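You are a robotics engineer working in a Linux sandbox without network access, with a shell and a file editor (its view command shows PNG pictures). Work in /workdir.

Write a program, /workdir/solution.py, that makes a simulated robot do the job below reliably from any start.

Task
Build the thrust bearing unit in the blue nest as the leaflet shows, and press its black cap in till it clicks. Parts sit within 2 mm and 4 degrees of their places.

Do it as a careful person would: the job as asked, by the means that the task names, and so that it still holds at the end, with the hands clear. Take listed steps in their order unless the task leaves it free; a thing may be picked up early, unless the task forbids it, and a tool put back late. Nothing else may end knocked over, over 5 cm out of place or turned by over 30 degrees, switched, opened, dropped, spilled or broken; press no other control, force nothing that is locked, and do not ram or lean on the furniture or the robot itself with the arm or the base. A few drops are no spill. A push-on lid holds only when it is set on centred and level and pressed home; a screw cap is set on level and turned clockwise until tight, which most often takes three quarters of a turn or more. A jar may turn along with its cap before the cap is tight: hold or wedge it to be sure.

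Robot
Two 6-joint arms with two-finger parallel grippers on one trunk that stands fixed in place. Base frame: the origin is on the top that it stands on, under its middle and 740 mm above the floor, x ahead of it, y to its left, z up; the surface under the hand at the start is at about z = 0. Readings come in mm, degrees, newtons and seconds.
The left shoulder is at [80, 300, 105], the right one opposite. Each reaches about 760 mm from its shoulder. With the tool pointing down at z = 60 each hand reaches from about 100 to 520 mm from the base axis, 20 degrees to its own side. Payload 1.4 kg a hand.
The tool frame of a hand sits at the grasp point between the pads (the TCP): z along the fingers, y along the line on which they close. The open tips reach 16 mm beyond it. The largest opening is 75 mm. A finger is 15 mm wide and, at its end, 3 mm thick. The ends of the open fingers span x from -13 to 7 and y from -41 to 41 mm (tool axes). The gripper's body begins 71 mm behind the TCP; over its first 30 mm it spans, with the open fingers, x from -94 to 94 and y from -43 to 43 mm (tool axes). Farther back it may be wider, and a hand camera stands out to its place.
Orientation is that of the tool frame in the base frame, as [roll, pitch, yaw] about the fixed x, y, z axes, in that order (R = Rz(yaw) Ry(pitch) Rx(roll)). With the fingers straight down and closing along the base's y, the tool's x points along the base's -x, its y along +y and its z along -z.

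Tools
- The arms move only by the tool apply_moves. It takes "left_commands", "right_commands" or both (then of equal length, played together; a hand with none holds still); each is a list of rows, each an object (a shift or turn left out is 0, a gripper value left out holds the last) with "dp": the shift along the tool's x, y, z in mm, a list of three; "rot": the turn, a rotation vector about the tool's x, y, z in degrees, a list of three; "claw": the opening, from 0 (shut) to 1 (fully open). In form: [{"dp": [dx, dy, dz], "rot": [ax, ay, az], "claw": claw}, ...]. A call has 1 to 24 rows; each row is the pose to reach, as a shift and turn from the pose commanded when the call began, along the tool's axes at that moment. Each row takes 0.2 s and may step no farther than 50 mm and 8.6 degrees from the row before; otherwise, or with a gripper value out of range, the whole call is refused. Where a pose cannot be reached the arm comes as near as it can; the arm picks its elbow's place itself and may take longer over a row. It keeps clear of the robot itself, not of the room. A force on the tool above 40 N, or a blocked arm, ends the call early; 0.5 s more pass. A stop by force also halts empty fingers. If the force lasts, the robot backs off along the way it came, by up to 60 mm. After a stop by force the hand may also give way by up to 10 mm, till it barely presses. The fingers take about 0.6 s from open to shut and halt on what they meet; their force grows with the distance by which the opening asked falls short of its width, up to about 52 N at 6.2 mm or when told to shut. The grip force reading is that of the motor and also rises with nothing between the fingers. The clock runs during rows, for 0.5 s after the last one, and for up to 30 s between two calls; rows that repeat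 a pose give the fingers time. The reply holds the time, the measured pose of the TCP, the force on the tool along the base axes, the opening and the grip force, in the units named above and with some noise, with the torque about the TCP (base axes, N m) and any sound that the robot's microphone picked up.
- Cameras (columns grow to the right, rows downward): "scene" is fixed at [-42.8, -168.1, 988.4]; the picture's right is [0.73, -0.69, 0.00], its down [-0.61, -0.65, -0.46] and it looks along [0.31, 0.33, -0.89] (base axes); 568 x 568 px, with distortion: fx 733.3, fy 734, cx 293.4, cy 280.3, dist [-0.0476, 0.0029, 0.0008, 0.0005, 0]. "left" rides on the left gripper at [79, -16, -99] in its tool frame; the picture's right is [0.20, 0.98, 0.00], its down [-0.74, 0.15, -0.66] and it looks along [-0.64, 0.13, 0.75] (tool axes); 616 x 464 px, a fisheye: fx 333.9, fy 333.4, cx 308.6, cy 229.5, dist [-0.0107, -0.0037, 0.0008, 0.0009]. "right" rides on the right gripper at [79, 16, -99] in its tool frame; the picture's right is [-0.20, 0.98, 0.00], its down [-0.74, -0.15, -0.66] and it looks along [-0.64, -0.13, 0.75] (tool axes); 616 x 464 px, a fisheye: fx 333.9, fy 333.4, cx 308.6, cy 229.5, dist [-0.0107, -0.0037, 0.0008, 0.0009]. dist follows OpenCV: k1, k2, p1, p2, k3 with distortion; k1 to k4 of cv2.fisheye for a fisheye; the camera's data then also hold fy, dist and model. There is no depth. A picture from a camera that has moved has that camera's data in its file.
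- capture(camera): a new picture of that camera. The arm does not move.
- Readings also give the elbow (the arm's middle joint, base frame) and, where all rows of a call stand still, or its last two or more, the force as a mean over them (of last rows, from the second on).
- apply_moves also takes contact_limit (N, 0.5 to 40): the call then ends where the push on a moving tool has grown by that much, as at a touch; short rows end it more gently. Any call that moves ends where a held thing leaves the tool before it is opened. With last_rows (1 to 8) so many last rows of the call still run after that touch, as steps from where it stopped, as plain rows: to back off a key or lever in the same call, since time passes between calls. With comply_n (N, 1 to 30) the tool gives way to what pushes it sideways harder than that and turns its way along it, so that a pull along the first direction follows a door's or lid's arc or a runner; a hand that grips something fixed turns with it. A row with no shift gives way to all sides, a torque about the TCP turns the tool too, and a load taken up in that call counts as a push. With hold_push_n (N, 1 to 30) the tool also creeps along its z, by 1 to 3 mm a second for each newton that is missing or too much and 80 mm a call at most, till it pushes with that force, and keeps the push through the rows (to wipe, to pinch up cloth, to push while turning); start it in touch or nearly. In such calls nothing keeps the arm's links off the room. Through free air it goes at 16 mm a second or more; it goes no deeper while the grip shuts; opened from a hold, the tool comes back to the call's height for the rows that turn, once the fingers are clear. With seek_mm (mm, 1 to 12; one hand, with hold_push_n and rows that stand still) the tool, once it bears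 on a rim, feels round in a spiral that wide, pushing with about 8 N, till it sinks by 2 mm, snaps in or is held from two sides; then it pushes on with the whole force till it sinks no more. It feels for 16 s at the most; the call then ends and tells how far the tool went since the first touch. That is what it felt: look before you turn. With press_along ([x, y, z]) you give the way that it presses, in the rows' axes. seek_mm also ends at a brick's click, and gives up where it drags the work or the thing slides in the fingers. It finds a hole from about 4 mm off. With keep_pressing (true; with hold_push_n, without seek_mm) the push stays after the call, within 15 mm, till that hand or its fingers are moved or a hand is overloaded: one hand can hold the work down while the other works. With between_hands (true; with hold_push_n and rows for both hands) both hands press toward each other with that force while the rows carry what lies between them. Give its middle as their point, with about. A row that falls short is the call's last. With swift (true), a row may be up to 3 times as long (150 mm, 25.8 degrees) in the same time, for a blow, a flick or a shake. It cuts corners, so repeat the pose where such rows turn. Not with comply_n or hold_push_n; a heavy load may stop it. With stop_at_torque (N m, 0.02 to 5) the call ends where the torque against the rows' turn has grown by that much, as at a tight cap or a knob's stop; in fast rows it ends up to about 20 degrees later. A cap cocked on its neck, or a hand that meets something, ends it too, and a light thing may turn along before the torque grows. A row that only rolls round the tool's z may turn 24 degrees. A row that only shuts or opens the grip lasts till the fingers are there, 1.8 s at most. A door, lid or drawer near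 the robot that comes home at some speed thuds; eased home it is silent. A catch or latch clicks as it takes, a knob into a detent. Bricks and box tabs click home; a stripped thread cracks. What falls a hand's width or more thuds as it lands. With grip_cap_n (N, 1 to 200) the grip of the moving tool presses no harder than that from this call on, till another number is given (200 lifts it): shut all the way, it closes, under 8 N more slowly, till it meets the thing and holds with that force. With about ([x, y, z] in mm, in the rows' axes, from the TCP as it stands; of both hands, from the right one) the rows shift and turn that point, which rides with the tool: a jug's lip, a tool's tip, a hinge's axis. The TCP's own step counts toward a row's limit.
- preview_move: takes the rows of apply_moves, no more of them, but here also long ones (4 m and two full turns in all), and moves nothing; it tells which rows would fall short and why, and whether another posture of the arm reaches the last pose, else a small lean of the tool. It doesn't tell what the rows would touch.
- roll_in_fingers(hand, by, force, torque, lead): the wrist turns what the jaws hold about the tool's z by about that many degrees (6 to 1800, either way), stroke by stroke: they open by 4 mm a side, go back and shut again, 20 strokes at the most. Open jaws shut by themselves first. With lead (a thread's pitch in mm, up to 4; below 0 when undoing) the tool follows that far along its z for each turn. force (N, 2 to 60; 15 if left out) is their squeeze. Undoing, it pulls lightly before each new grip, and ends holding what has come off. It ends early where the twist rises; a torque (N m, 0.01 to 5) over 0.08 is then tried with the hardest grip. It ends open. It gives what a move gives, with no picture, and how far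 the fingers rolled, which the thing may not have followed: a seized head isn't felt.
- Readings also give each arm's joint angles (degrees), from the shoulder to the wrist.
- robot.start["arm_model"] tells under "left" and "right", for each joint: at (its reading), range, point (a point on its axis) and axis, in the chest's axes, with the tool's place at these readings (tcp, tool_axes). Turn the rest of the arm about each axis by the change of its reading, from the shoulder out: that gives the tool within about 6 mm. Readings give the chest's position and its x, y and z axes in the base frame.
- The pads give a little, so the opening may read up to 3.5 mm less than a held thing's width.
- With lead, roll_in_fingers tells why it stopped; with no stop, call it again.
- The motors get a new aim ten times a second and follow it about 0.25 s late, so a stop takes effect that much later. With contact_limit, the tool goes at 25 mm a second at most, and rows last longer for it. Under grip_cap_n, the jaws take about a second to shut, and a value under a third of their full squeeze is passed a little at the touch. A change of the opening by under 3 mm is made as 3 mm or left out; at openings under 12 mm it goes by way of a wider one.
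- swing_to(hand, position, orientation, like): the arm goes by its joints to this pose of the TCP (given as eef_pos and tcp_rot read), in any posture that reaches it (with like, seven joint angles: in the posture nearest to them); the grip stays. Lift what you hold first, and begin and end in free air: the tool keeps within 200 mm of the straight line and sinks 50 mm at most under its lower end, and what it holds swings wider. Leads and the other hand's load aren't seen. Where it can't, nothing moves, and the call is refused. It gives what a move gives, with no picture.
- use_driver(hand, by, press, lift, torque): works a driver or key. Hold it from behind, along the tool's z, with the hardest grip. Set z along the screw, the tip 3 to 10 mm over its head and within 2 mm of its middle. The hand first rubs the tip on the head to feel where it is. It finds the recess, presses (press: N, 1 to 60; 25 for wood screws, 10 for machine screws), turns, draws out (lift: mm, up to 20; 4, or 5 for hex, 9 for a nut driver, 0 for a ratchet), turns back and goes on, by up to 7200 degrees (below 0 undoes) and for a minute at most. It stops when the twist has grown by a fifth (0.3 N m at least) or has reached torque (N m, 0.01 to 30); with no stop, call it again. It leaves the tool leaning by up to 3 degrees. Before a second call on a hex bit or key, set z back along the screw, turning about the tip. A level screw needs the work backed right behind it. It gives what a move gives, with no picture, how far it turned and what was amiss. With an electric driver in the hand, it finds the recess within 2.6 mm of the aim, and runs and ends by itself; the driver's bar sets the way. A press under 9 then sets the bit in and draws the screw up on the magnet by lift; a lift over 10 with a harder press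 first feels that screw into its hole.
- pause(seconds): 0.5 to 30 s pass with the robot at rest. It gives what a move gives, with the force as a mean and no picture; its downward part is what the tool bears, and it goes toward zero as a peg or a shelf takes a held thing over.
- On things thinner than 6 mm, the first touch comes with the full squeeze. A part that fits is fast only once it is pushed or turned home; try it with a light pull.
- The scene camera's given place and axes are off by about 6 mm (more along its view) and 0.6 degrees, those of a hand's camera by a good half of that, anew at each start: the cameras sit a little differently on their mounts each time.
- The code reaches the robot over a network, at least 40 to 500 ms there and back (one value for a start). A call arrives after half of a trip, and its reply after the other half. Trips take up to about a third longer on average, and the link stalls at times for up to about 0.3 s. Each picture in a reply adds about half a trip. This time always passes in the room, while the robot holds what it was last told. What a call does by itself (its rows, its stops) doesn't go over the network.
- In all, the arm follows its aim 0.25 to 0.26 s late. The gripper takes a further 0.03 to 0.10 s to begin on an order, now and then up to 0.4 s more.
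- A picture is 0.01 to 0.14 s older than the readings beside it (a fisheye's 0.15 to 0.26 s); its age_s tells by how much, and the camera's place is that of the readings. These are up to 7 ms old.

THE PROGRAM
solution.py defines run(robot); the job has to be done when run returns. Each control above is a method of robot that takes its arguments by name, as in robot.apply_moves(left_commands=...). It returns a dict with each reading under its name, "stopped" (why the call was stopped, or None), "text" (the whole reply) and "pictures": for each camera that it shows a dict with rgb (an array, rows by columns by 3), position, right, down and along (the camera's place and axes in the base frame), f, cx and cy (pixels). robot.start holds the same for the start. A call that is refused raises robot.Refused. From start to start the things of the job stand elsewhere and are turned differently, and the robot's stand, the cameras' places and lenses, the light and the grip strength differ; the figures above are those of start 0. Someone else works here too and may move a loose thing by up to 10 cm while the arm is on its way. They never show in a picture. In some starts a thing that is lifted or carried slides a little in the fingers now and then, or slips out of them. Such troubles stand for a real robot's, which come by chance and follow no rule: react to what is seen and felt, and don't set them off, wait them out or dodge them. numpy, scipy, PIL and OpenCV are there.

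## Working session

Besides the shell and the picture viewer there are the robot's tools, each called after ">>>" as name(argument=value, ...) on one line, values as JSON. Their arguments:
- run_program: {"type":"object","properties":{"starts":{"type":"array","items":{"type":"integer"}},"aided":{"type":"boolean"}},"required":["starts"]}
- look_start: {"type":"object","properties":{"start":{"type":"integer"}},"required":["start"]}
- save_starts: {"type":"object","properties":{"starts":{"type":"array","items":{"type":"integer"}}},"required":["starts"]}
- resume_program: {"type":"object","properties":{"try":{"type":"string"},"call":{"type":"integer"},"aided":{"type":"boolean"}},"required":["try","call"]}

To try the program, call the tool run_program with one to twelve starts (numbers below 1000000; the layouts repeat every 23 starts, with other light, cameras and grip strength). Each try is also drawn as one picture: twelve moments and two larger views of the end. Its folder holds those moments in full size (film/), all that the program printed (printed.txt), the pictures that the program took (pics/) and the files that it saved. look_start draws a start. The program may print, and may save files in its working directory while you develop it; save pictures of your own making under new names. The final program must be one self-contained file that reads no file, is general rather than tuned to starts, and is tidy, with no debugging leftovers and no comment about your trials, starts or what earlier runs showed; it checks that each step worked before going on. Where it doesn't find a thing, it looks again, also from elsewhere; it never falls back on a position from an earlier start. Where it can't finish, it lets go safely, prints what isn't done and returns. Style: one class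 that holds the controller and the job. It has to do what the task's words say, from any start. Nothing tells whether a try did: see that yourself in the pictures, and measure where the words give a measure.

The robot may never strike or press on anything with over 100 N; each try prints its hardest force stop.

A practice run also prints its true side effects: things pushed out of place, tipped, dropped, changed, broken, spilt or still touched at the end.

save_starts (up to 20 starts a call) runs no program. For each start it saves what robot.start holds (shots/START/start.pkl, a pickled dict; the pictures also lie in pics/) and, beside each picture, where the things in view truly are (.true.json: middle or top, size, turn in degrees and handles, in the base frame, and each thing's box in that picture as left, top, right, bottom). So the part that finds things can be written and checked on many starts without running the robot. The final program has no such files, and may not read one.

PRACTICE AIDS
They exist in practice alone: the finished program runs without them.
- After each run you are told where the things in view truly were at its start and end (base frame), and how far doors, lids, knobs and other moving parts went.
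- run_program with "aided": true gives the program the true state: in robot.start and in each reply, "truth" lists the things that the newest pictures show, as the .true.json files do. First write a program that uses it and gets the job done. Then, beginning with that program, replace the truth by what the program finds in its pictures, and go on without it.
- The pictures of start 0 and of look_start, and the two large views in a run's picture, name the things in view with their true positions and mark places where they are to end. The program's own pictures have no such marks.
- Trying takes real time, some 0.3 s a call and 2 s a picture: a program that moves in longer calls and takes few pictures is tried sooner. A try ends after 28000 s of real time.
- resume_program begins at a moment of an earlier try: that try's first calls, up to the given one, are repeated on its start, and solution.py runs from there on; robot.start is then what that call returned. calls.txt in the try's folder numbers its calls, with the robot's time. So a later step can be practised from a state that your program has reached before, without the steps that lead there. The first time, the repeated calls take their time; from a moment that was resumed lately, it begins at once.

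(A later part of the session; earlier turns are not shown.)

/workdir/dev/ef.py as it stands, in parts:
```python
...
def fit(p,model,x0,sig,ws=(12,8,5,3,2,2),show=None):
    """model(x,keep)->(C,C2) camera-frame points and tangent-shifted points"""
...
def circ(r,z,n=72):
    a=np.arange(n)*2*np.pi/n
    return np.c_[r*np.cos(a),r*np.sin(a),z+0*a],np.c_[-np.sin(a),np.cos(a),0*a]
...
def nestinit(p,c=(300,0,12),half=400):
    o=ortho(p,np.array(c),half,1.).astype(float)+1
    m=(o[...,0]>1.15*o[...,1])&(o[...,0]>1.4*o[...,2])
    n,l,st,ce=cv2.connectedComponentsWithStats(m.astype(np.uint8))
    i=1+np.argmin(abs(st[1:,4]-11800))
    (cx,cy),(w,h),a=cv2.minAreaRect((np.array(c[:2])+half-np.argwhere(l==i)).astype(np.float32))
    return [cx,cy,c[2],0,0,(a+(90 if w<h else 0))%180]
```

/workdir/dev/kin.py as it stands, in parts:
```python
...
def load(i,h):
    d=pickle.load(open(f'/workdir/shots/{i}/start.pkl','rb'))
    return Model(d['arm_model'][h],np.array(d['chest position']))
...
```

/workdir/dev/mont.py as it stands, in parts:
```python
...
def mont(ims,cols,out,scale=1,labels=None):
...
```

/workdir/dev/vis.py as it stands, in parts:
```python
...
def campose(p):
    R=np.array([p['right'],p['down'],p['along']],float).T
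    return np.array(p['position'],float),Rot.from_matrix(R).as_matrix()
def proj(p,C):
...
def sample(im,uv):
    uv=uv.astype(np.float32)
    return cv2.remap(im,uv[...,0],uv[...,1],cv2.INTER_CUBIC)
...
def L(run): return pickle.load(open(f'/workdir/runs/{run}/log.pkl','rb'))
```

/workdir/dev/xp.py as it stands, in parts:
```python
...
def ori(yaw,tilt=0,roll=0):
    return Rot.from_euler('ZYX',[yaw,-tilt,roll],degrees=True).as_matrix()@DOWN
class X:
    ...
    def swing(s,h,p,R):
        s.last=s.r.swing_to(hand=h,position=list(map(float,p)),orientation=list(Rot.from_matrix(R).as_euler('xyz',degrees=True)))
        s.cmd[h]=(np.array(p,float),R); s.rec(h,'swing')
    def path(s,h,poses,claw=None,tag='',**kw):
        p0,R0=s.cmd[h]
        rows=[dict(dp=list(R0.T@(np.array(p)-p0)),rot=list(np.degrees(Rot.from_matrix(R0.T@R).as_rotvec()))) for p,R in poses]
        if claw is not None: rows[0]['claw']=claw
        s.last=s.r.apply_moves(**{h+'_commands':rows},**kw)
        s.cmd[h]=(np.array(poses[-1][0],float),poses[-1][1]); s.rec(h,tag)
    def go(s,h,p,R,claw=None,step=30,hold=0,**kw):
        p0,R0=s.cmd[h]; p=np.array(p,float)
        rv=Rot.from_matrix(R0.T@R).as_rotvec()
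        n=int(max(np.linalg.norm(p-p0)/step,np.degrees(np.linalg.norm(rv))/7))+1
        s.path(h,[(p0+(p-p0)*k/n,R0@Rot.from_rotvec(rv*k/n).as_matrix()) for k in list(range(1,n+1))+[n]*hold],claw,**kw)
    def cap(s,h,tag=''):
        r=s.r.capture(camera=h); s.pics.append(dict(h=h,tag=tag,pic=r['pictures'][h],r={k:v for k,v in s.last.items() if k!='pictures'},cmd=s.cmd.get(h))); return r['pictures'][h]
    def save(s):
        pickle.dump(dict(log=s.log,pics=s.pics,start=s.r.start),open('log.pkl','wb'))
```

```bash
cd /workdir/dev; python3 a6.py 008_start10 008_start16 2>/dev/null
```

```text
008_start10 (290, -30, 80) K Nm/rad [10.33  4.   29.32 -3.56 -0.11  1.75]
   lag+ [0.27 1.35 0.82 1.56 1.29 0.72] lag- [-0.51 -1.56 -1.29 -1.03 -1.11 -0.78]
008_start10 (230, -400, 70) K Nm/rad [12.79 -1.43 40.18 14.21  1.74  2.72]
   lag+ [0.52 0.85 0.91 1.19 1.25 0.85] lag- [-0.42 -1.01 -1.39 -1.35 -1.21 -0.53]
008_start10 (470, -450, 70) K Nm/rad [-1.85  2.87 29.43  2.69  2.43  4.12]
   lag+ [0.4  1.45 0.91 1.31 1.23 0.66] lag- [-0.4  -1.93 -1.2  -1.32 -1.26 -0.71]
008_start10 (280, 100, 80) K Nm/rad [23.61  0.99 37.44  4.09  2.53  0.77]
   lag+ [0.3  1.23 0.65 1.12 0.78  nan] lag- [-0.58 -1.42 -1.13 -1.05 -0.8    nan]
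290 1  | g0.07 d0.04 b-0.18 sd0.05/0.06 | g0.27 d1.47 b-0.33 sd0.14/0.05 | g0.45 d1.29 b-0.30 sd0.21/0.05 | g0.39 d1.83 b+0.14 sd0.10/0.08 | g0.24 d1.63 b-0.08 sd0.08/0.05
290 2  | g0.37 d0.52 b+0.00 sd0.07/0.07 | g0.62 d1.34 b-0.25 sd0.22/0.04 | g0.55 d0.81 b-0.34 sd0.17/0.07 | g0.66 d1.38 b+0.04 sd0.08/0.06 | g0.35 d1.18 b-0.01 sd0.10/0.03
290 3  | g0.19 d0.42 b-0.23 sd0.05/0.06 | g0.50 d1.38 b-0.16 sd0.14/0.07 | g0.70 d1.05 b-0.04 sd0.15/0.07 | g0.70 d1.26 b+0.02 sd0.14/0.08 | g0.44 d1.12 b-0.13 sd0.12/0.06
230 1  | g0.13 d0.47 b-0.14 sd0.07/0.07 | g0.50 d1.31 b-0.28 sd0.16/0.03 | g0.33 d1.26 b-0.38 sd0.10/0.03 | g0.31 d1.41 b-0.16 sd0.11/0.07 | g0.18 d1.26 b-0.10 sd0.08/0.06
230 2  | g0.86 d0.64 b-0.00 sd0.11/0.08 | g0.61 d0.69 b-0.45 sd0.16/0.05 | g0.61 d0.98 b-0.21 sd0.14/0.05 | g0.59 d1.27 b+0.05 sd0.11/0.04 | g0.35 d1.08 b-0.14 sd0.07/0.05
230 3  | g0.41 d0.56 b+0.13 sd0.08/0.07 | g0.43 d0.12 b-0.42 sd0.13/0.05 | g0.93 d1.10 b-0.13 sd0.16/0.06 | g0.63 d1.12 b+0.18 sd0.11/0.05 | g0.30 d1.07 b+0.12 sd0.09/0.05
470 1  | g0.10 d0.40 b-0.11 sd0.07/0.04 | g0.19 d1.25 b-0.81 sd0.13/0.07 | g0.29 d0.92 b-0.64 sd0.30/0.12 | g0.46 d1.71 b+0.23 sd0.15/0.09 | g0.06 d1.01 b-0.07 sd0.04/0.05
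470 2  | g0.39 d0.61 b+0.02 sd0.04/0.03 | g0.36 d0.85 b-0.64 sd0.14/0.08 | g0.69 d1.04 b+0.07 sd0.25/0.11 | g0.55 d1.20 b-0.02 sd0.15/0.09 | g0.47 d1.06 b+0.08 sd0.11/0.03
470 3  | g0.48 d0.55 b-0.00 sd0.07/0.03 | g0.52 d1.28 b-0.52 sd0.17/0.04 | g0.57 d0.72 b-0.19 sd0.21/0.09 | g0.69 d1.14 b-0.02 sd0.13/0.08 | g0.48 d1.07 b+0.03 sd0.08/0.05
280 1  | g0.15 d0.29 b-0.40 sd0.05/0.06 | g0.34 d1.40 b-0.44 sd0.22/0.05 | g0.54 d1.35 b-0.06 sd0.16/0.06 | g0.40 d1.64 b-0.07 sd0.13/0.08 | g0.33 d1.06 b-0.16 sd0.05/0.06
280 2  | g0.58 d0.56 b-0.17 sd0.07/0.03 | g0.82 d1.29 b-0.32 sd0.14/0.06 | g0.82 d1.03 b-0.26 sd0.16/0.05 | g0.53 d0.98 b-0.10 sd0.07/0.05 | g0.64 d0.99 b+0.01 sd0.07/0.04
280 3  | g0.27 d0.44 b-0.13 sd0.07/0.08 | g1.03 d1.41 b-0.17 sd0.18/0.05 | g0.62 d1.02 b-0.13 sd0.12/0.06 | g0.71 d1.11 b+0.07 sd0.11/0.07 | g0.77 d0.93 b-0.09 sd0.07/0.09
008_start16 (290, -30, 80) K Nm/rad [15.89  3.24 29.08  8.76  4.39  2.38]
   lag+ [0.3  1.22 0.82 0.97 1.07 0.85] lag- [-0.43 -1.97 -0.7  -1.07 -0.97 -0.94]
008_start16 (230, -400, 70) K Nm/rad [11.09  3.47  8.41 -0.18  2.96  1.33]
   lag+ [0.59 0.85 0.82 0.99 1.07 1.19] lag- [-0.62 -1.08 -1.18 -1.09 -1.02 -0.98]
008_start16 (470, -450, 70) K Nm/rad [31.93 -9.77 38.8   6.24  3.51  2.53]
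   lag+ [0.43 1.41 0.75 1.39 0.96 1.05] lag- [-0.45 -1.59 -1.26 -1.21 -0.99 -0.96]
008_start16 (280, 100, 80) K Nm/rad [20.38  6.4  24.66  4.44  0.87  2.36]
   lag+ [0.4  1.05 1.14 0.79 1.14 1.03] lag- [-0.27 -1.44 -1.19 -0.99 -1.17 -0.8 ]
290 1  | g0.14 d0.73 b+0.04 sd0.08/0.10 | g0.23 d1.70 b-0.20 sd0.22/0.06 | g0.41 d1.29 b-0.47 sd0.26/0.09 | g0.32 d1.51 b+0.05 sd0.08/0.09 | g0.33 d1.47 b-0.07 sd0.04/0.07
290 2  | g0.43 d0.65 b-0.05 sd0.07/0.09 | g0.56 d1.46 b-0.41 sd0.24/0.05 | g0.52 d0.84 b-0.22 sd0.21/0.10 | g0.72 d1.33 b+0.04 sd0.16/0.07 | g0.53 d1.01 b+0.04 sd0.07/0.03
290 3  | g0.55 d0.56 b-0.05 sd0.09/0.06 | g0.33 d0.60 b-1.08 sd0.22/0.06 | g0.89 d1.06 b+0.03 sd0.39/0.09 | g0.75 d1.21 b+0.02 sd0.20/0.10 | g0.60 d0.95 b+0.04 sd0.09/0.06
230 1  | g0.06 d0.16 b-0.41 sd0.09/0.14 | g0.54 d1.43 b-0.23 sd0.15/0.05 | g0.34 d0.99 b-0.25 sd0.23/0.04 | g0.26 d1.25 b-0.30 sd0.14/0.05 | g0.27 d1.36 b+0.05 sd0.06/0.06
230 2  | g0.27 d0.65 b-0.03 sd0.10/0.12 | g0.64 d0.87 b-0.17 sd0.21/0.05 | g0.70 d1.09 b-0.10 sd0.13/0.05 | g0.46 d1.11 b+0.04 sd0.11/0.04 | g0.53 d1.06 b-0.04 sd0.08/0.04
230 3  | g0.17 d0.02 b-0.31 sd0.15/0.10 | g0.75 d1.02 b-0.03 sd0.10/0.10 | g0.96 d1.07 b-0.24 sd0.22/0.06 | g0.55 d1.23 b-0.28 sd0.20/0.07 | g0.63 d1.05 b+0.01 sd0.12/0.08
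470 1  | g0.14 d0.34 b-0.17 sd0.08/0.06 | g0.09 d1.49 b-0.59 sd0.12/0.03 | g0.38 d1.05 b-0.20 sd0.50/0.15 | g0.29 d1.20 b-0.26 sd0.16/0.23 | g0.34 d1.43 b+0.06 sd0.07/0.08
470 2  | g0.21 d0.30 b-0.03 sd0.15/0.06 | g0.35 d1.32 b-0.57 sd0.20/0.06 | g0.34 d-0.10 b-0.24 sd0.43/0.09 | g0.88 d1.39 b-0.01 sd0.15/0.07 | g0.61 d1.15 b+0.04 sd0.11/0.04
470 3  | g0.38 d0.56 b-0.07 sd0.12/0.07 | g0.35 d0.89 b-0.55 sd0.13/0.07 | g0.67 d0.64 b-0.18 sd0.42/0.18 | g0.44 d0.84 b-0.26 sd0.25/0.08 | g0.68 d1.04 b-0.05 sd0.10/0.10
280 1  | g0.25 d0.39 b-0.25 sd0.09/0.12 | g0.23 d0.08 b-1.25 sd0.23/0.04 | g0.40 d1.30 b-0.32 sd0.26/0.06 | g0.34 d1.28 b-0.03 sd0.16/0.09 | g0.17 d1.28 b-0.16 sd0.05/0.07
280 2  | g0.57 d0.46 b-0.26 sd0.10/0.06 | g0.70 d1.16 b-0.29 sd0.24/0.05 | g1.26 d1.37 b-0.22 sd0.44/0.04 | g0.65 d1.11 b-0.06 sd0.18/0.04 | g0.49 d1.30 b-0.04 sd0.09/0.04
280 3  | g0.63 d0.57 b-0.12 sd0.10/0.08 | g0.63 d1.01 b-0.43 sd0.25/0.06 | g0.39 d0.94 b-0.42 sd0.25/0.05 | g0.71 d1.06 b+0.01 sd0.26/0.08 | g0.63 d1.22 b-0.11 sd0.11/0.06
```

```bash
cd /workdir/dev; cat > a7.py <<'E'
from ef import *
ims=[];out={}
for h in('left','right'):
  A=[];rel=[]
  for s in range(40):
    d=pickle.load(open(f'../shots/{s}/start.pkl','rb'));p=d['pictures'][h]
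    t,R=campose(p);Rt=Rot.from_euler('xyz',d[h+'_tcp_rot'],degrees=True).as_matrix()
    rel.append(np.r_[Rt.T@(t-d[h+'_eef_pos']),(Rt.T@R).T.ravel()])
    g=cv2.GaussianBlur(p['rgb'].astype(np.float32).mean(-1),(0,0),.8)
    ap=[]
    for u,v in ([(214,170),(398,200)] if h=='left' else [(218,198),(396,168)]):
        w=g[v-35:v+45,u-35:u+35];th=(np.percentile(w,4)+np.median(w))/2
        l,n=ndi.label(w<th);k=np.bincount(l[-1][l[-1]>0]).argmax() if l[-1].any() else 0
        yy,xx=np.nonzero(l==k);y=yy.min();ap+=[xx[yy<=y+1].mean()+u-35,y+v-35]
    A.append(ap)
    if s<12: ims.append(cv2.resize(p['rgb'][135:265,170:450,::-1],None,fx=1.5,fy=1.5))
  A=np.array(A);rel=np.array(rel);print(h,rel.mean(0).round(4).tolist(),rel.std(0)[:3]);print(np.c_[np.arange(40),A][:26].round(1).tolist());print('median',np.median(A,0))
  out[h]=(A,rel.mean(0))
pickle.dump(out,open('apex.pkl','wb'))
mont(ims,4,'v.png')
E
python3 a7.py
```

```text
left [78.9245, -16.4053, -99.7761, 0.2031, 0.9792, 0.0001, -0.7386, 0.1533, -0.6564, -0.6428, 0.1333, 0.7544] [0.58 0.43 0.53]
[[0.0, 211.3, 166.0, 401.0, 198.0], [1.0, 218.5, 173.0, 364.8, 165.0], [2.0, 219.5, 169.0, 404.7, 201.0], [3.0, 246.6, 167.0, 410.8, 234.0], [4.0, 230.0, 135.0, 394.0, 196.0], [5.0, 179.0, 172.0, 397.7, 227.0], [6.0, 214.0, 164.0, 404.5, 197.0], [7.0, 212.3, 169.0, 394.0, 199.0], [8.0, 224.0, 177.0, 403.0, 207.0], [9.0, 213.0, 168.0, 400.4, 165.0], [10.0, 215.5, 173.0, 392.2, 201.0], [11.0, 215.9, 171.0, 405.1, 201.0], [12.0, 216.3, 170.0, 388.5, 165.0], [13.0, 246.0, 184.0, 401.5, 193.0], [14.0, 209.3, 161.0, 399.8, 193.0], [15.0, 213.8, 171.0, 390.6, 200.0], [16.0, 228.0, 173.0, 400.0, 204.0], [17.0, 220.3, 155.0, 407.8, 191.0], [18.0, 212.0, 170.0, 392.0, 201.0], [19.0, 209.5, 170.0, 412.4, 243.0], [20.0, 209.0, 163.0, 395.2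, 195.0], [21.0, 215.0, 174.0, 395.2, 190.0], [22.0, 222.0, 166.0, 396.2, 192.0], [23.0, 216.0, 170.0, 399.9, 201.0], [24.0, 209.3, 159.0, 363.0, 168.0], [25.0, 215.5, 172.0, 398.0, 204.0]]
median [215.5  170.   399.23 199.5 ]
right [79.0791, 16.3546, -99.1174, -0.2026, 0.9793, -0.0001, -0.7386, -0.1529, -0.6565, -0.6429, -0.1329, 0.7543] [0.53 0.68 0.14]
[[0.0, 218.3, 198.0, 391.0, 168.0], [1.0, 222.2, 201.0, 411.4, 168.0], [2.0, 222.3, 191.0, 411.0, 160.0], [3.0, 216.8, 195.0, 395.5, 164.0], [4.0, 216.0, 199.0, 396.5, 166.0], [5.0, 220.3, 203.0, 395.7, 172.0], [6.0, 223.2, 195.0, 399.0, 164.0], [7.0, 219.2, 211.0, 379.3, 173.0], [8.0, 215.7, 195.0, 404.0, 163.0], [9.0, 217.3, 190.0, 395.5, 158.0], [10.0, 216.7, 198.0, 392.0, 166.0], [11.0, 208.0, 192.0, 393.0, 160.0], [12.0, 209.5, 201.0, 394.2, 169.0], [13.0, 208.9, 197.0, 389.2, 166.0], [14.0, 216.5, 205.0, 391.0, 176.0], [15.0, 227.4, 197.0, 403.0, 167.0], [16.0, 215.5, 204.0, 394.0, 173.0], [17.0, 218.5, 196.0, 408.5, 163.0], [18.0, 211.8, 199.0, 399.5, 166.0], [19.0, 209.5, 197.0, 407.1, 165.0], [20.0, 217.8, 200.0, 396.0, 168.0], [21.0, 213.2, 200.0, 395.1, 169.0], [22.0, 223.0, 206.0, 402.0, 177.0], [23.0, 224.5, 201.0, 405.1, 170.0], [24.0, 222.7, 198.0, 408.5, 164.0], [25.0, 216.0, 199.0, 394.7, 167.0]]
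median [216.91 199.   395.83 167.  ]
```

View /workdir/dev/v.png

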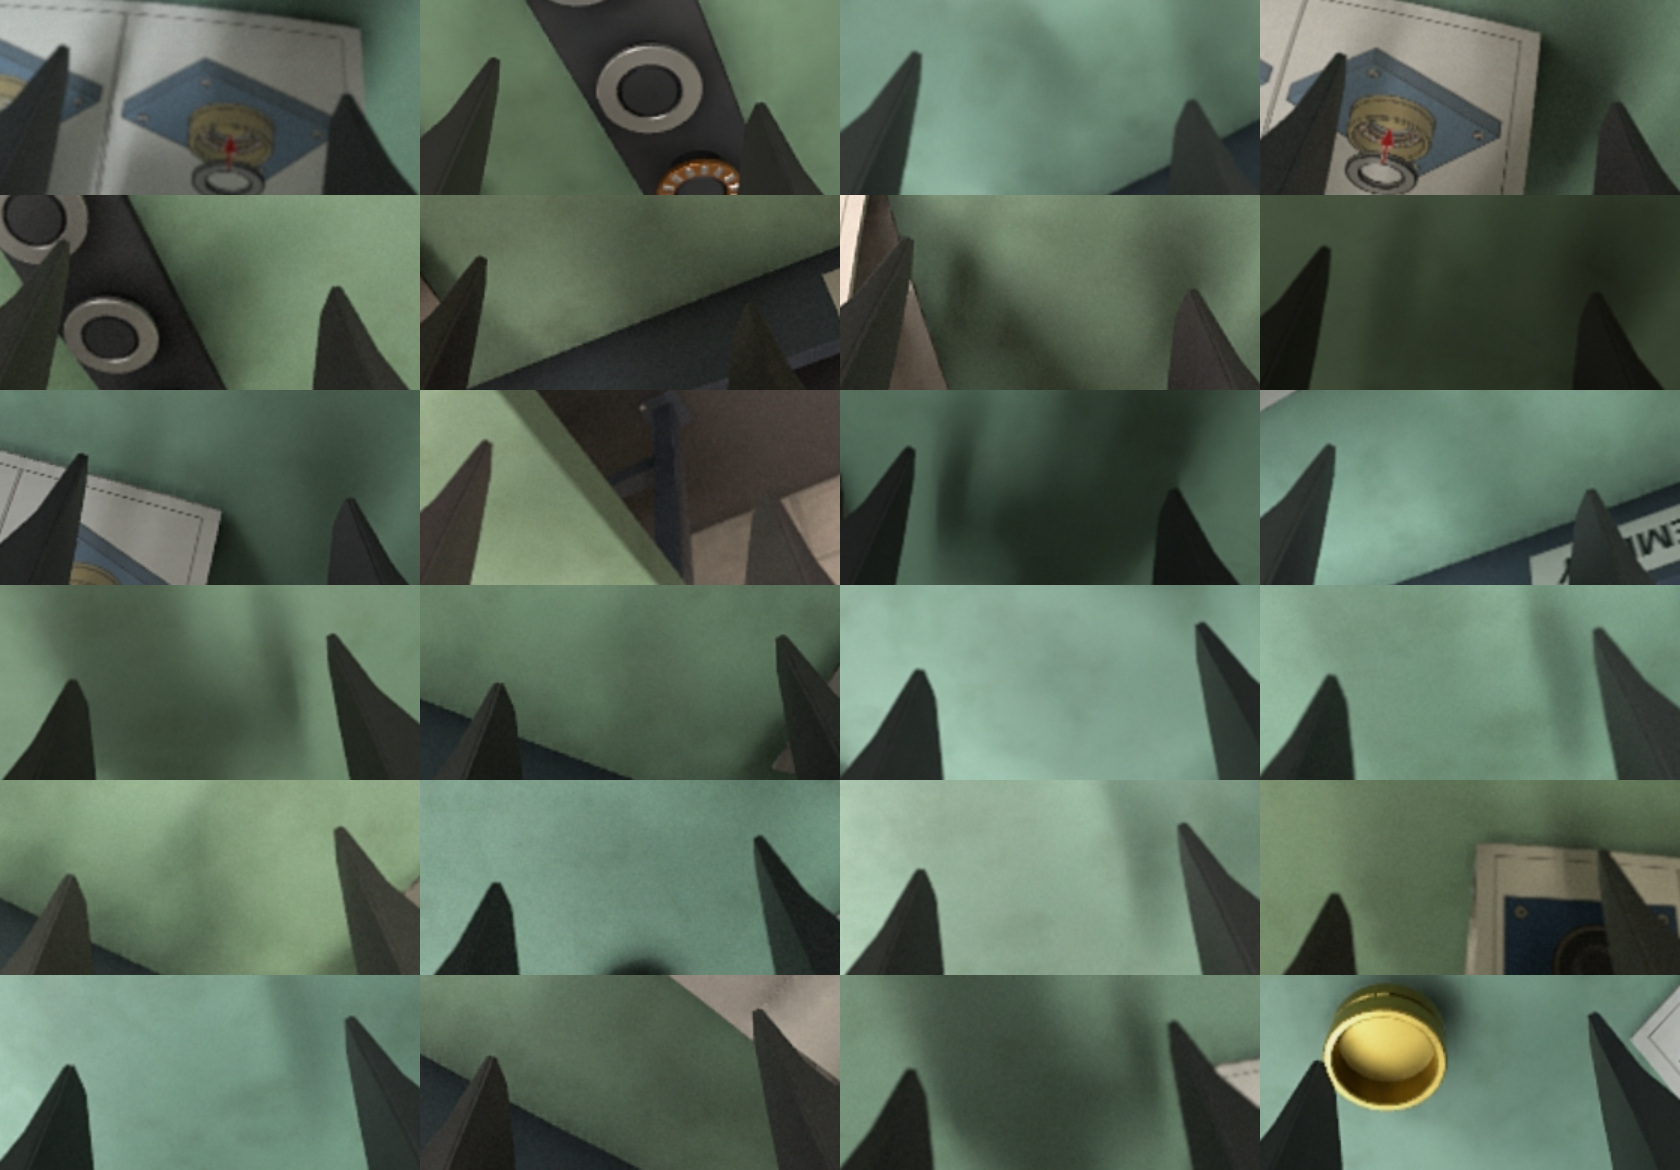

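```bash
cd /workdir/dev; cat > a8.py <<'E'
from ef import *
for run in ['006_start10','006_start33']:
  for h in('left','right'):
    rel=[]
    for P in L(run)['pics']:
        if P['h']==h:
            t,R=campose(P['pic']);d=P['r'];Rt=Rot.from_euler('xyz',d[h+'_tcp_rot'],degrees=True).as_matrix();rel.append(Rt.T@(t-d[h+'_eef_pos']))
    d=L(run)['start'];t,R=campose(d['pictures'][h]);Rt=Rot.from_euler('xyz',d[h+'_tcp_rot'],degrees=True).as_matrix()
    print(run,h,np.median(rel,0),np.std(rel,0),'start',Rt.T@(t-d[h+'_eef_pos']))
AP=pickle.load(open('apex.pkl','rb'))
def outline(s):
    V=np.array([[s[0],s[9],-18],[s[1],s[10],0],[s[11],s[12],9],[s[2],s[8],s[13]],[s[3],s[8],16],[s[3],s[4],16],[5,s[5],5],[5,s[6],-5],[5,s[7],-14]])
    n=[10,6,5,6,3,8,8,8];P=[];T=[]
    for i,k in enumerate(n):
        for f in (np.arange(k)+.5)/k*.8+.1: P.append(V[i]+f*(V[i+1]-V[i]));T.append((V[i+1]-V[i])/np.linalg.norm(V[i+1]-V[i]))
    P=np.array(P)+[0,37.5,0];T=np.array(T)
    return np.vstack([P,P*[1,-1,1]]),np.vstack([T,T*[1,-1,1]])
s0=np.array([-28,-13,-2,6,2.5,6,10,15,0,0,0,-7,0,16.])
for it in range(5):
  res=[];show=[]
  for h in('right','left'):
    A,rel=AP[h];Rc=Rot.from_matrix(rel[3:].reshape(3,3).T).as_matrix();tc=np.array([79,16.4*(1 if h=='right' else -1),-99.2])
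    for s in range(40):
        dd=A[s]-np.median(A,0)
        if abs(dd[1]-dd[3])>3 or abs(dd[0]-dd[2])>10: continue
        p=pickle.load(open(f'../shots/{s}/start.pkl','rb'))['pictures'][h]
        def f(x):
            P,T=outline(x[3:]);return (P-tc)@Rc+x[:3],(P+.1*T-tc)@Rc+x[:3]
        x0=np.r_[(dd[0]+dd[2])/2*.42,(dd[1]+dd[3])/2*.42,(dd[0]-dd[2])*.75,s0]
        x,sd,fr=fit(p,lambda x:f,x0,[5,5,5]+[.001]*len(s0),(5,3))
        x,sd,fr=fit(p,lambda x:f,x,[.1,.1,.1]+[2,2,1,.001,1,2,2,2,.001,1,1,1,1,.3],(6,4,2) if it<2 else (3,2),show)
        if fr>.75 or it==0: res.append(np.r_[x[:3]*[1 if h=='right' else -1,1,1],x[3:],sd,fr])
  res=np.array(res);s0=np.median(res,0)[3:-2];print(len(res),res[:,:3].mean(0),np.median(res,0),'\n   sd',res.std(0))
mont(show[:6],3,'v.png')
E
python3 a8.py
```

```text
006_start10 left [ 78.56 -16.5  -99.83] [0.19 0.36 0.21] start [ 78.57 -17.25 -99.84]
006_start10 right [ 79.77  16.56 -99.32] [0.14 0.38 0.28] start [ 79.52  15.8  -99.25]
006_start33 left [ 79.3  -16.08 -99.77] [0.2  0.29 0.22] start [ 79.05 -15.94 -99.66]
006_start33 right [ 78.5   16.24 -99.02] [0.19 0.34 0.23] start [ 78.42  16.31 -99.15]
52 [ 0.14 -0.04  2.13] [ -0.06   0.05   2.73 -28.29 -13.38  -1.94   6.     3.01   5.75   8.85  14.73   0.     0.24  -0.36  -6.88  -0.08  15.99   0.34   0.59] 
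   sd [2.12 1.88 4.44 0.27 0.33 0.06 0.   0.21 0.49 0.99 1.12 0.   0.14 0.09 0.09 0.13 0.01 0.19 0.08]
numpy/_core/fromnumeric.py:3860: RuntimeWarning: Mean of empty slice.
  return _methods._mean(a, axis=axis, dtype=dtype,
numpy/_core/_methods.py:144: RuntimeWarning: invalid value encountered in scalar divide
  ret = ret.dtype.type(ret / rcount)
Traceback (most recent call last):
  File "/workdir/dev/a8.py", line 33, in <module>
    res=np.array(res);s0=np.median(res,0)[3:-2];print(len(res),res[:,:3].mean(0),np.median(res,0),'\n   sd',res.std(0))
                         ~~~~~~~~~~~~~~~~^^^^^^
IndexError: invalid index to scalar variable.
```

View /workdir/dev/v.png

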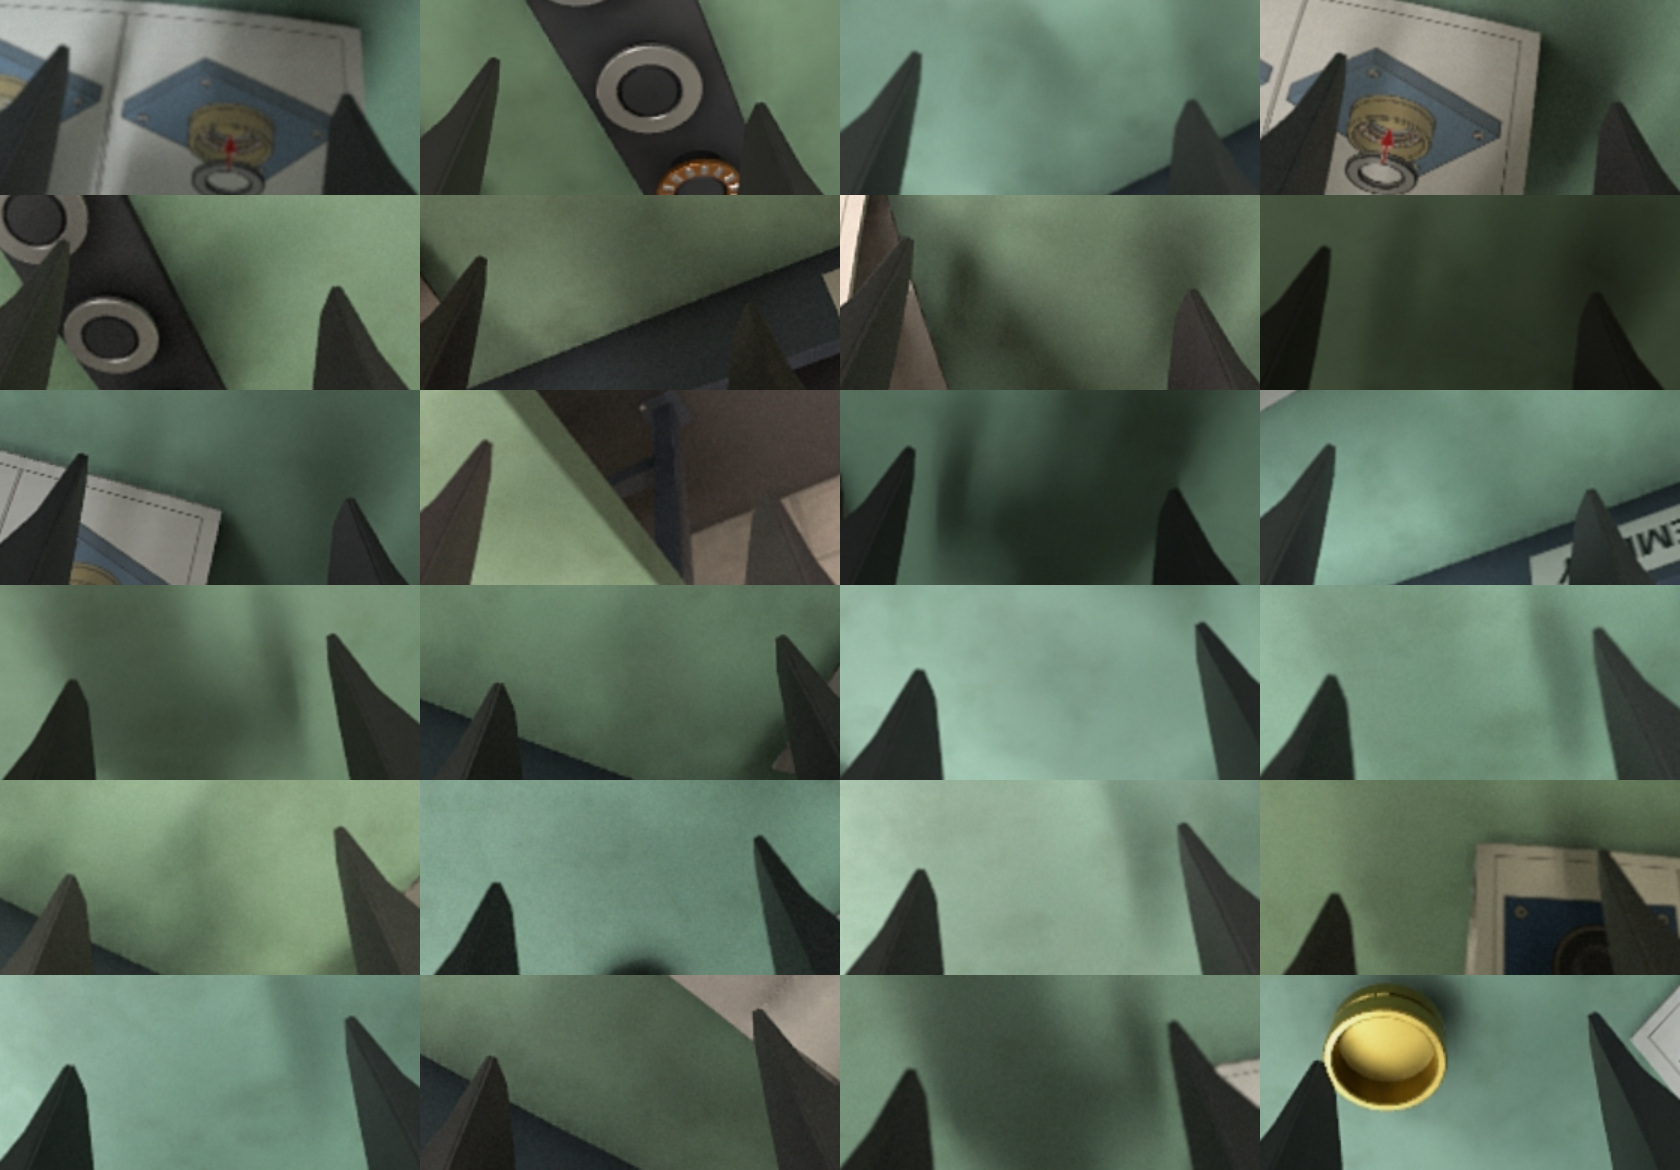

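```bash
cd /workdir/dev; sed -i 's/if fr>.75 or it==0/if fr>.5 or it==0/; s/(6,4,2) if it<2/(12,8,4,2) if it<3/; s/\[2,2,1,.001,1,2,2,2,.001,1,1,1,1,.3\]/[8,4,2,.001,1,3,4,4,.001,1,1,2,1,.3]/; s/range(5):/range(6):/' a8.py; python3 a8.py | tail -12
```

```text
52 [ 0.14 -0.04  2.13] [ -0.08   0.04   2.73 -28.89 -13.9   -1.76   6.     3.     5.77   7.41   9.83   0.     0.36  -0.29  -6.59  -0.12  15.99   0.25   0.68] 
   sd [2.12 1.88 4.44 1.26 0.92 0.2  0.   0.21 0.7  0.56 1.26 0.   0.2  0.15 0.37 0.12 0.01 0.13 0.09]
48 [-0.47  0.07  1.3 ] [ -0.71   0.17   1.21 -33.3  -15.9   -1.71   6.     3.     5.73   7.39   9.63   0.     0.32  -0.19  -6.62  -0.16  15.99   0.3    0.74] 
   sd [2.09 2.06 3.3  2.01 1.39 0.2  0.   0.11 0.36 0.34 0.62 0.   0.29 0.26 0.21 0.17 0.01 0.11 0.07]
52 [-0.54  0.2   0.48] [ -0.99   0.22   0.49 -34.11 -18.32  -1.73   6.     2.96   5.69   7.34   9.59   0.     0.77   0.14  -6.68  -0.21  16.     0.31   0.81] 
   sd [2.14 1.85 3.49 1.12 0.85 0.15 0.   0.09 0.34 0.33 0.56 0.   0.32 0.29 0.21 0.23 0.01 0.07 0.07]
52 [-0.55  0.18  0.47] [ -1.08   0.19   0.5  -35.55 -19.79  -1.72   6.     2.92   5.66   7.3    9.58   0.     1.37   0.37  -6.76  -0.25  16.     0.25   0.83] 
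   sd [2.14 1.86 3.45 0.98 0.46 0.14 0.   0.08 0.16 0.16 0.27 0.   0.24 0.13 0.19 0.17 0.02 0.05 0.08]
52 [-0.56  0.18  0.41] [ -1.11   0.17   0.53 -36.39 -20.37  -1.68   6.     2.9    5.64   7.29   9.53   0.     1.58   0.47  -6.84  -0.27  16.     0.21   0.85] 
   sd [2.14 1.86 3.5  0.85 0.46 0.14 0.   0.08 0.12 0.12 0.23 0.   0.18 0.12 0.19 0.24 0.01 0.05 0.08]
52 [-0.58  0.18  0.36] [ -1.13   0.17   0.5  -36.82 -20.71  -1.63   6.     2.88   5.62   7.29   9.53   0.     1.69   0.52  -6.91  -0.28  16.01   0.2    0.85] 
   sd [2.16 1.85 3.54 0.71 0.36 0.16 0.   0.08 0.05 0.12 0.21 0.   0.15 0.07 0.22 0.22 0.01 0.04 0.08]
```

View /workdir/dev/v.png

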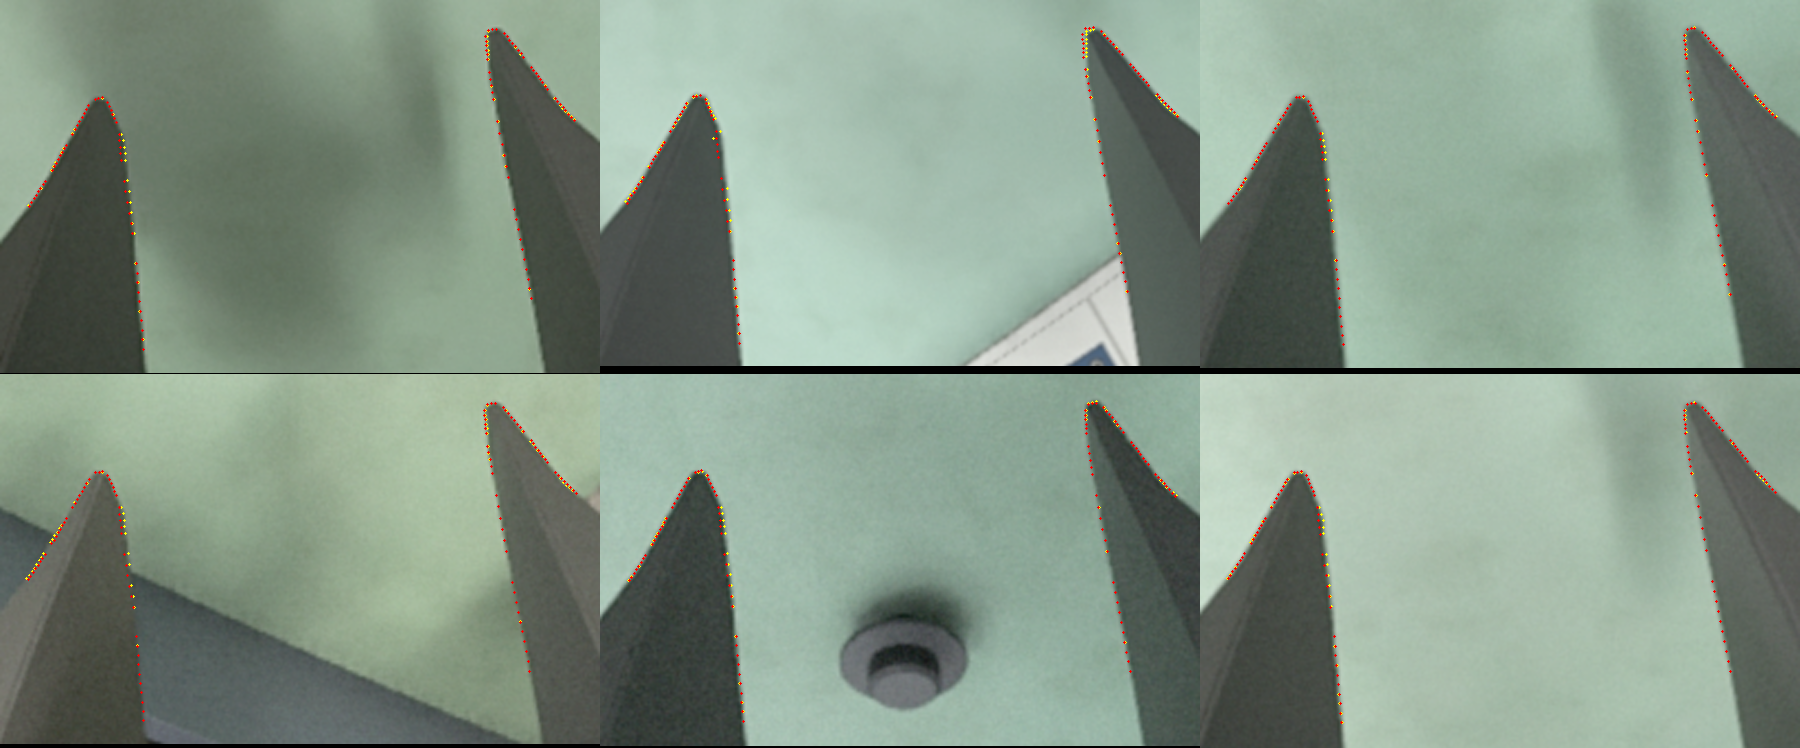

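>>> save_starts(starts=[40,41,42,43,44,45,46,47,48,49,50,51,52,53,54,55,56,57,58,59])

```text
shots/40: start.pkl, pics/000_scene.true.json, pics/000_right.true.json, pics/000_left.true.json
shots/41: start.pkl, pics/000_scene.true.json, pics/000_right.true.json, pics/000_left.true.json
shots/42: start.pkl, pics/000_scene.true.json, pics/000_right.true.json, pics/000_left.true.json
shots/43: start.pkl, pics/000_scene.true.json, pics/000_right.true.json, pics/000_left.true.json
shots/44: start.pkl, pics/000_scene.true.json, pics/000_right.true.json, pics/000_left.true.json
shots/45: start.pkl, pics/000_scene.true.json, pics/000_right.true.json, pics/000_left.true.json
shots/46: start.pkl, pics/000_scene.true.json, pics/000_right.true.json, pics/000_left.true.json
shots/47: start.pkl, pics/000_scene.true.json, pics/000_right.true.json, pics/000_left.true.json
shots/48: start.pkl, pics/000_scene.true.json, pics/000_right.true.json, pics/000_left.true.json
shots/49: start.pkl, pics/000_scene.true.json, pics/000_right.true.json, pics/000_left.true.json
shots/50: start.pkl, pics/000_scene.true.json, pics/000_right.true.json, pics/000_left.true.json
shots/51: start.pkl, pics/000_scene.true.json, pics/000_right.true.json, pics/000_left.true.json
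shots/52: start.pkl, pics/000_scene.true.json, pics/000_right.true.json, pics/000_left.true.json
shots/53: start.pkl, pics/000_scene.true.json, pics/000_right.true.json, pics/000_left.true.json
shots/54: start.pkl, pics/000_scene.true.json, pics/000_right.true.json, pics/000_left.true.json
shots/55: start.pkl, pics/000_scene.true.json, pics/000_right.true.json, pics/000_left.true.json
shots/56: start.pkl, pics/000_scene.true.json, pics/000_right.true.json, pics/000_left.true.json
shots/57: start.pkl, pics/000_scene.true.json, pics/000_right.true.json, pics/000_left.true.json
shots/58: start.pkl, pics/000_scene.true.json, pics/000_right.true.json, pics/000_left.true.json
shots/59: start.pkl, pics/000_scene.true.json, pics/000_right.true.json, pics/000_left.true.json
```

>>> save_starts(starts=[63,64,65,70,71,72,73,74,78,80,86,87,88,93,94,96,97,101,103,110])

```text
shots/63: start.pkl, pics/000_scene.true.json, pics/000_right.true.json, pics/000_left.true.json
shots/64: start.pkl, pics/000_scene.true.json, pics/000_right.true.json, pics/000_left.true.json
shots/65: start.pkl, pics/000_scene.true.json, pics/000_right.true.json, pics/000_left.true.json
shots/70: start.pkl, pics/000_scene.true.json, pics/000_right.true.json, pics/000_left.true.json
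shots/71: start.pkl, pics/000_scene.true.json, pics/000_right.true.json, pics/000_left.true.json
shots/72: start.pkl, pics/000_scene.true.json, pics/000_right.true.json, pics/000_left.true.json
shots/73: start.pkl, pics/000_scene.true.json, pics/000_right.true.json, pics/000_left.true.json
shots/74: start.pkl, pics/000_scene.true.json, pics/000_right.true.json, pics/000_left.true.json
shots/78: start.pkl, pics/000_scene.true.json, pics/000_right.true.json, pics/000_left.true.json
shots/80: start.pkl, pics/000_scene.true.json, pics/000_right.true.json, pics/000_left.true.json
shots/86: start.pkl, pics/000_scene.true.json, pics/000_right.true.json, pics/000_left.true.json
shots/87: start.pkl, pics/000_scene.true.json, pics/000_right.true.json, pics/000_left.true.json
shots/88: start.pkl, pics/000_scene.true.json, pics/000_right.true.json, pics/000_left.true.json
shots/93: start.pkl, pics/000_scene.true.json, pics/000_right.true.json, pics/000_left.true.json
shots/94: start.pkl, pics/000_scene.true.json, pics/000_right.true.json, pics/000_left.true.json
shots/96: start.pkl, pics/000_scene.true.json, pics/000_right.true.json, pics/000_left.true.json
shots/97: start.pkl, pics/000_scene.true.json, pics/000_right.true.json, pics/000_left.true.json
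shots/101: start.pkl, pics/000_scene.true.json, pics/000_right.true.json, pics/000_left.true.json
shots/103: start.pkl, pics/000_scene.true.json, pics/000_right.true.json, pics/000_left.true.json
shots/110: start.pkl, pics/000_scene.true.json, pics/000_right.true.json, pics/000_left.true.json
```

```bash
cd /workdir; cat > solution.py <<'E'
import sys; sys.path.insert(0,'/workdir/dev')
from xp import *
def run(robot):
    x=X(robot)
    h='right'
    x.swing(h,[260,-380,110],ori(-22))
    for c in (1,.6,.25,.8):
        x.go(h,[260,-380,110],ori(-22),claw=c,hold=5);x.cap(h,'finger')
    x.save()
E
cd dev; cat > a9.py <<'E'
from ef import *
import json,os
def truth(s):
    T={}
    for c in ['scene','left','right']:
        for t in json.load(open(f'/workdir/shots/{s}/pics/000_{c}.true.json'))['things']: T[(t['name'],tuple(t['centre']))]=t
    return list(T.values())
if __name__=='__main__':
  C={}
  for s in range(60):
    p=pickle.load(open(f'../shots/{s}/start.pkl','rb'))['pictures']['scene']
    a=np.log(cv2.GaussianBlur(p['rgb'].astype(np.float32),(0,0),.6)+8)
    gr=a[...,1]-(a[...,0]+a[...,2])/2
    m=(gr>0.11)&(a[...,1]>a[...,0])&(a[...,1]>a[...,2]);T=np.median(a[m],0);a=a-T
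    F=np.dstack([a.mean(-1),a[...,0]-a[...,2],(a[...,0]+a[...,2])/2-a[...,1]])
    C.setdefault('raw',[]).append([T.mean(),T[0]-T[2],(T[0]+T[2])/2-T[1]])
    C.setdefault('table',[]).extend(F[m][::500])
    t,R=campose(p)
    def add(k,P): C.setdefault(k,[]).extend(sample(F,proj(p,(P-t)@R)[None])[0])
    for th in truth(s):
        c=np.array(th['centre']);c[2]=0;n=th['name']
        if 'washer' in n: add('washer',c+circ(20,26.5,12)[0]);add('peg',c+circ(6,26,6)[0])
        if 'cage' in n: add('cage',c+circ(20,27,25)[0])
        if 'cup' in n: add('cup',c+circ(15,20,12)[0]);add('cuprim',c+circ(27.5,27,12)[0])
        if 'cap' in n: add('cap',c+circ(20,19,12)[0])
        if 'leaf' in n:
            y=np.radians(th['yaw']);u=np.array([np.cos(y),np.sin(y),0]);v=np.array([-np.sin(y),np.cos(y),0]);k=np.random.rand(30,1)
            add('leaf',c+u*np.random.uniform(-200,200,(30,1))+v*(-96+k*135)+k*[0,0,265])
    add('nest',np.array(nestinit(p)[:3])+circ(37,0,12)[0])
  for k,v in C.items(): print(k,*np.percentile(np.array(v),[3,15,50,85,97],0).T)
E
python3 a9.py
```

```text
raw [4.68 4.76 4.87 4.98 5.02] [-0.12 -0.07 -0.    0.04  0.1 ] [-0.21 -0.2  -0.19 -0.17 -0.15]
table [-0.58 -0.2  -0.    0.13  0.24] [-0.02 -0.01  0.    0.02  0.04] [-0.02 -0.01  0.    0.02  0.05]
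cup [-1.28 -0.65 -0.35  0.1   0.43] [0.06 0.79 0.98 1.19 1.62] [-0.31 -0.18 -0.11 -0.06  0.17]
cuprim [-1.29 -0.67 -0.26  0.03  0.36] [-0.01  0.02  0.68  1.12  1.71] [-0.32 -0.16 -0.04  0.02  0.17]
washer [-1.26 -0.82 -0.35  0.06  0.28] [-0.05 -0.03  0.02  0.05  0.07] [0.06 0.17 0.18 0.2  0.21]
peg [-0.96 -0.75 -0.61 -0.1   0.24] [-0.05 -0.04 -0.02  0.03  0.07] [0.16 0.17 0.19 0.2  0.21]
cage [-1.5  -1.03 -0.65 -0.16  0.12] [-0.04  0.01  0.31  0.54  0.71] [0.02 0.15 0.19 0.21 0.23]
cap [-1.42 -0.98 -0.66 -0.38  0.16] [-0.06 -0.01  0.01  0.03  0.07] [0.01 0.06 0.18 0.19 0.21]
leaf [-1.   -0.52  0.26  0.39  0.45] [-0.49 -0.05  0.1   0.12  0.36] [0.03 0.15 0.16 0.17 0.19]
nest [-0.57 -0.33 -0.22 -0.14  0.29] [-0.76 -0.69 -0.59 -0.47 -0.12] [0.15 0.17 0.18 0.2  0.21]
```

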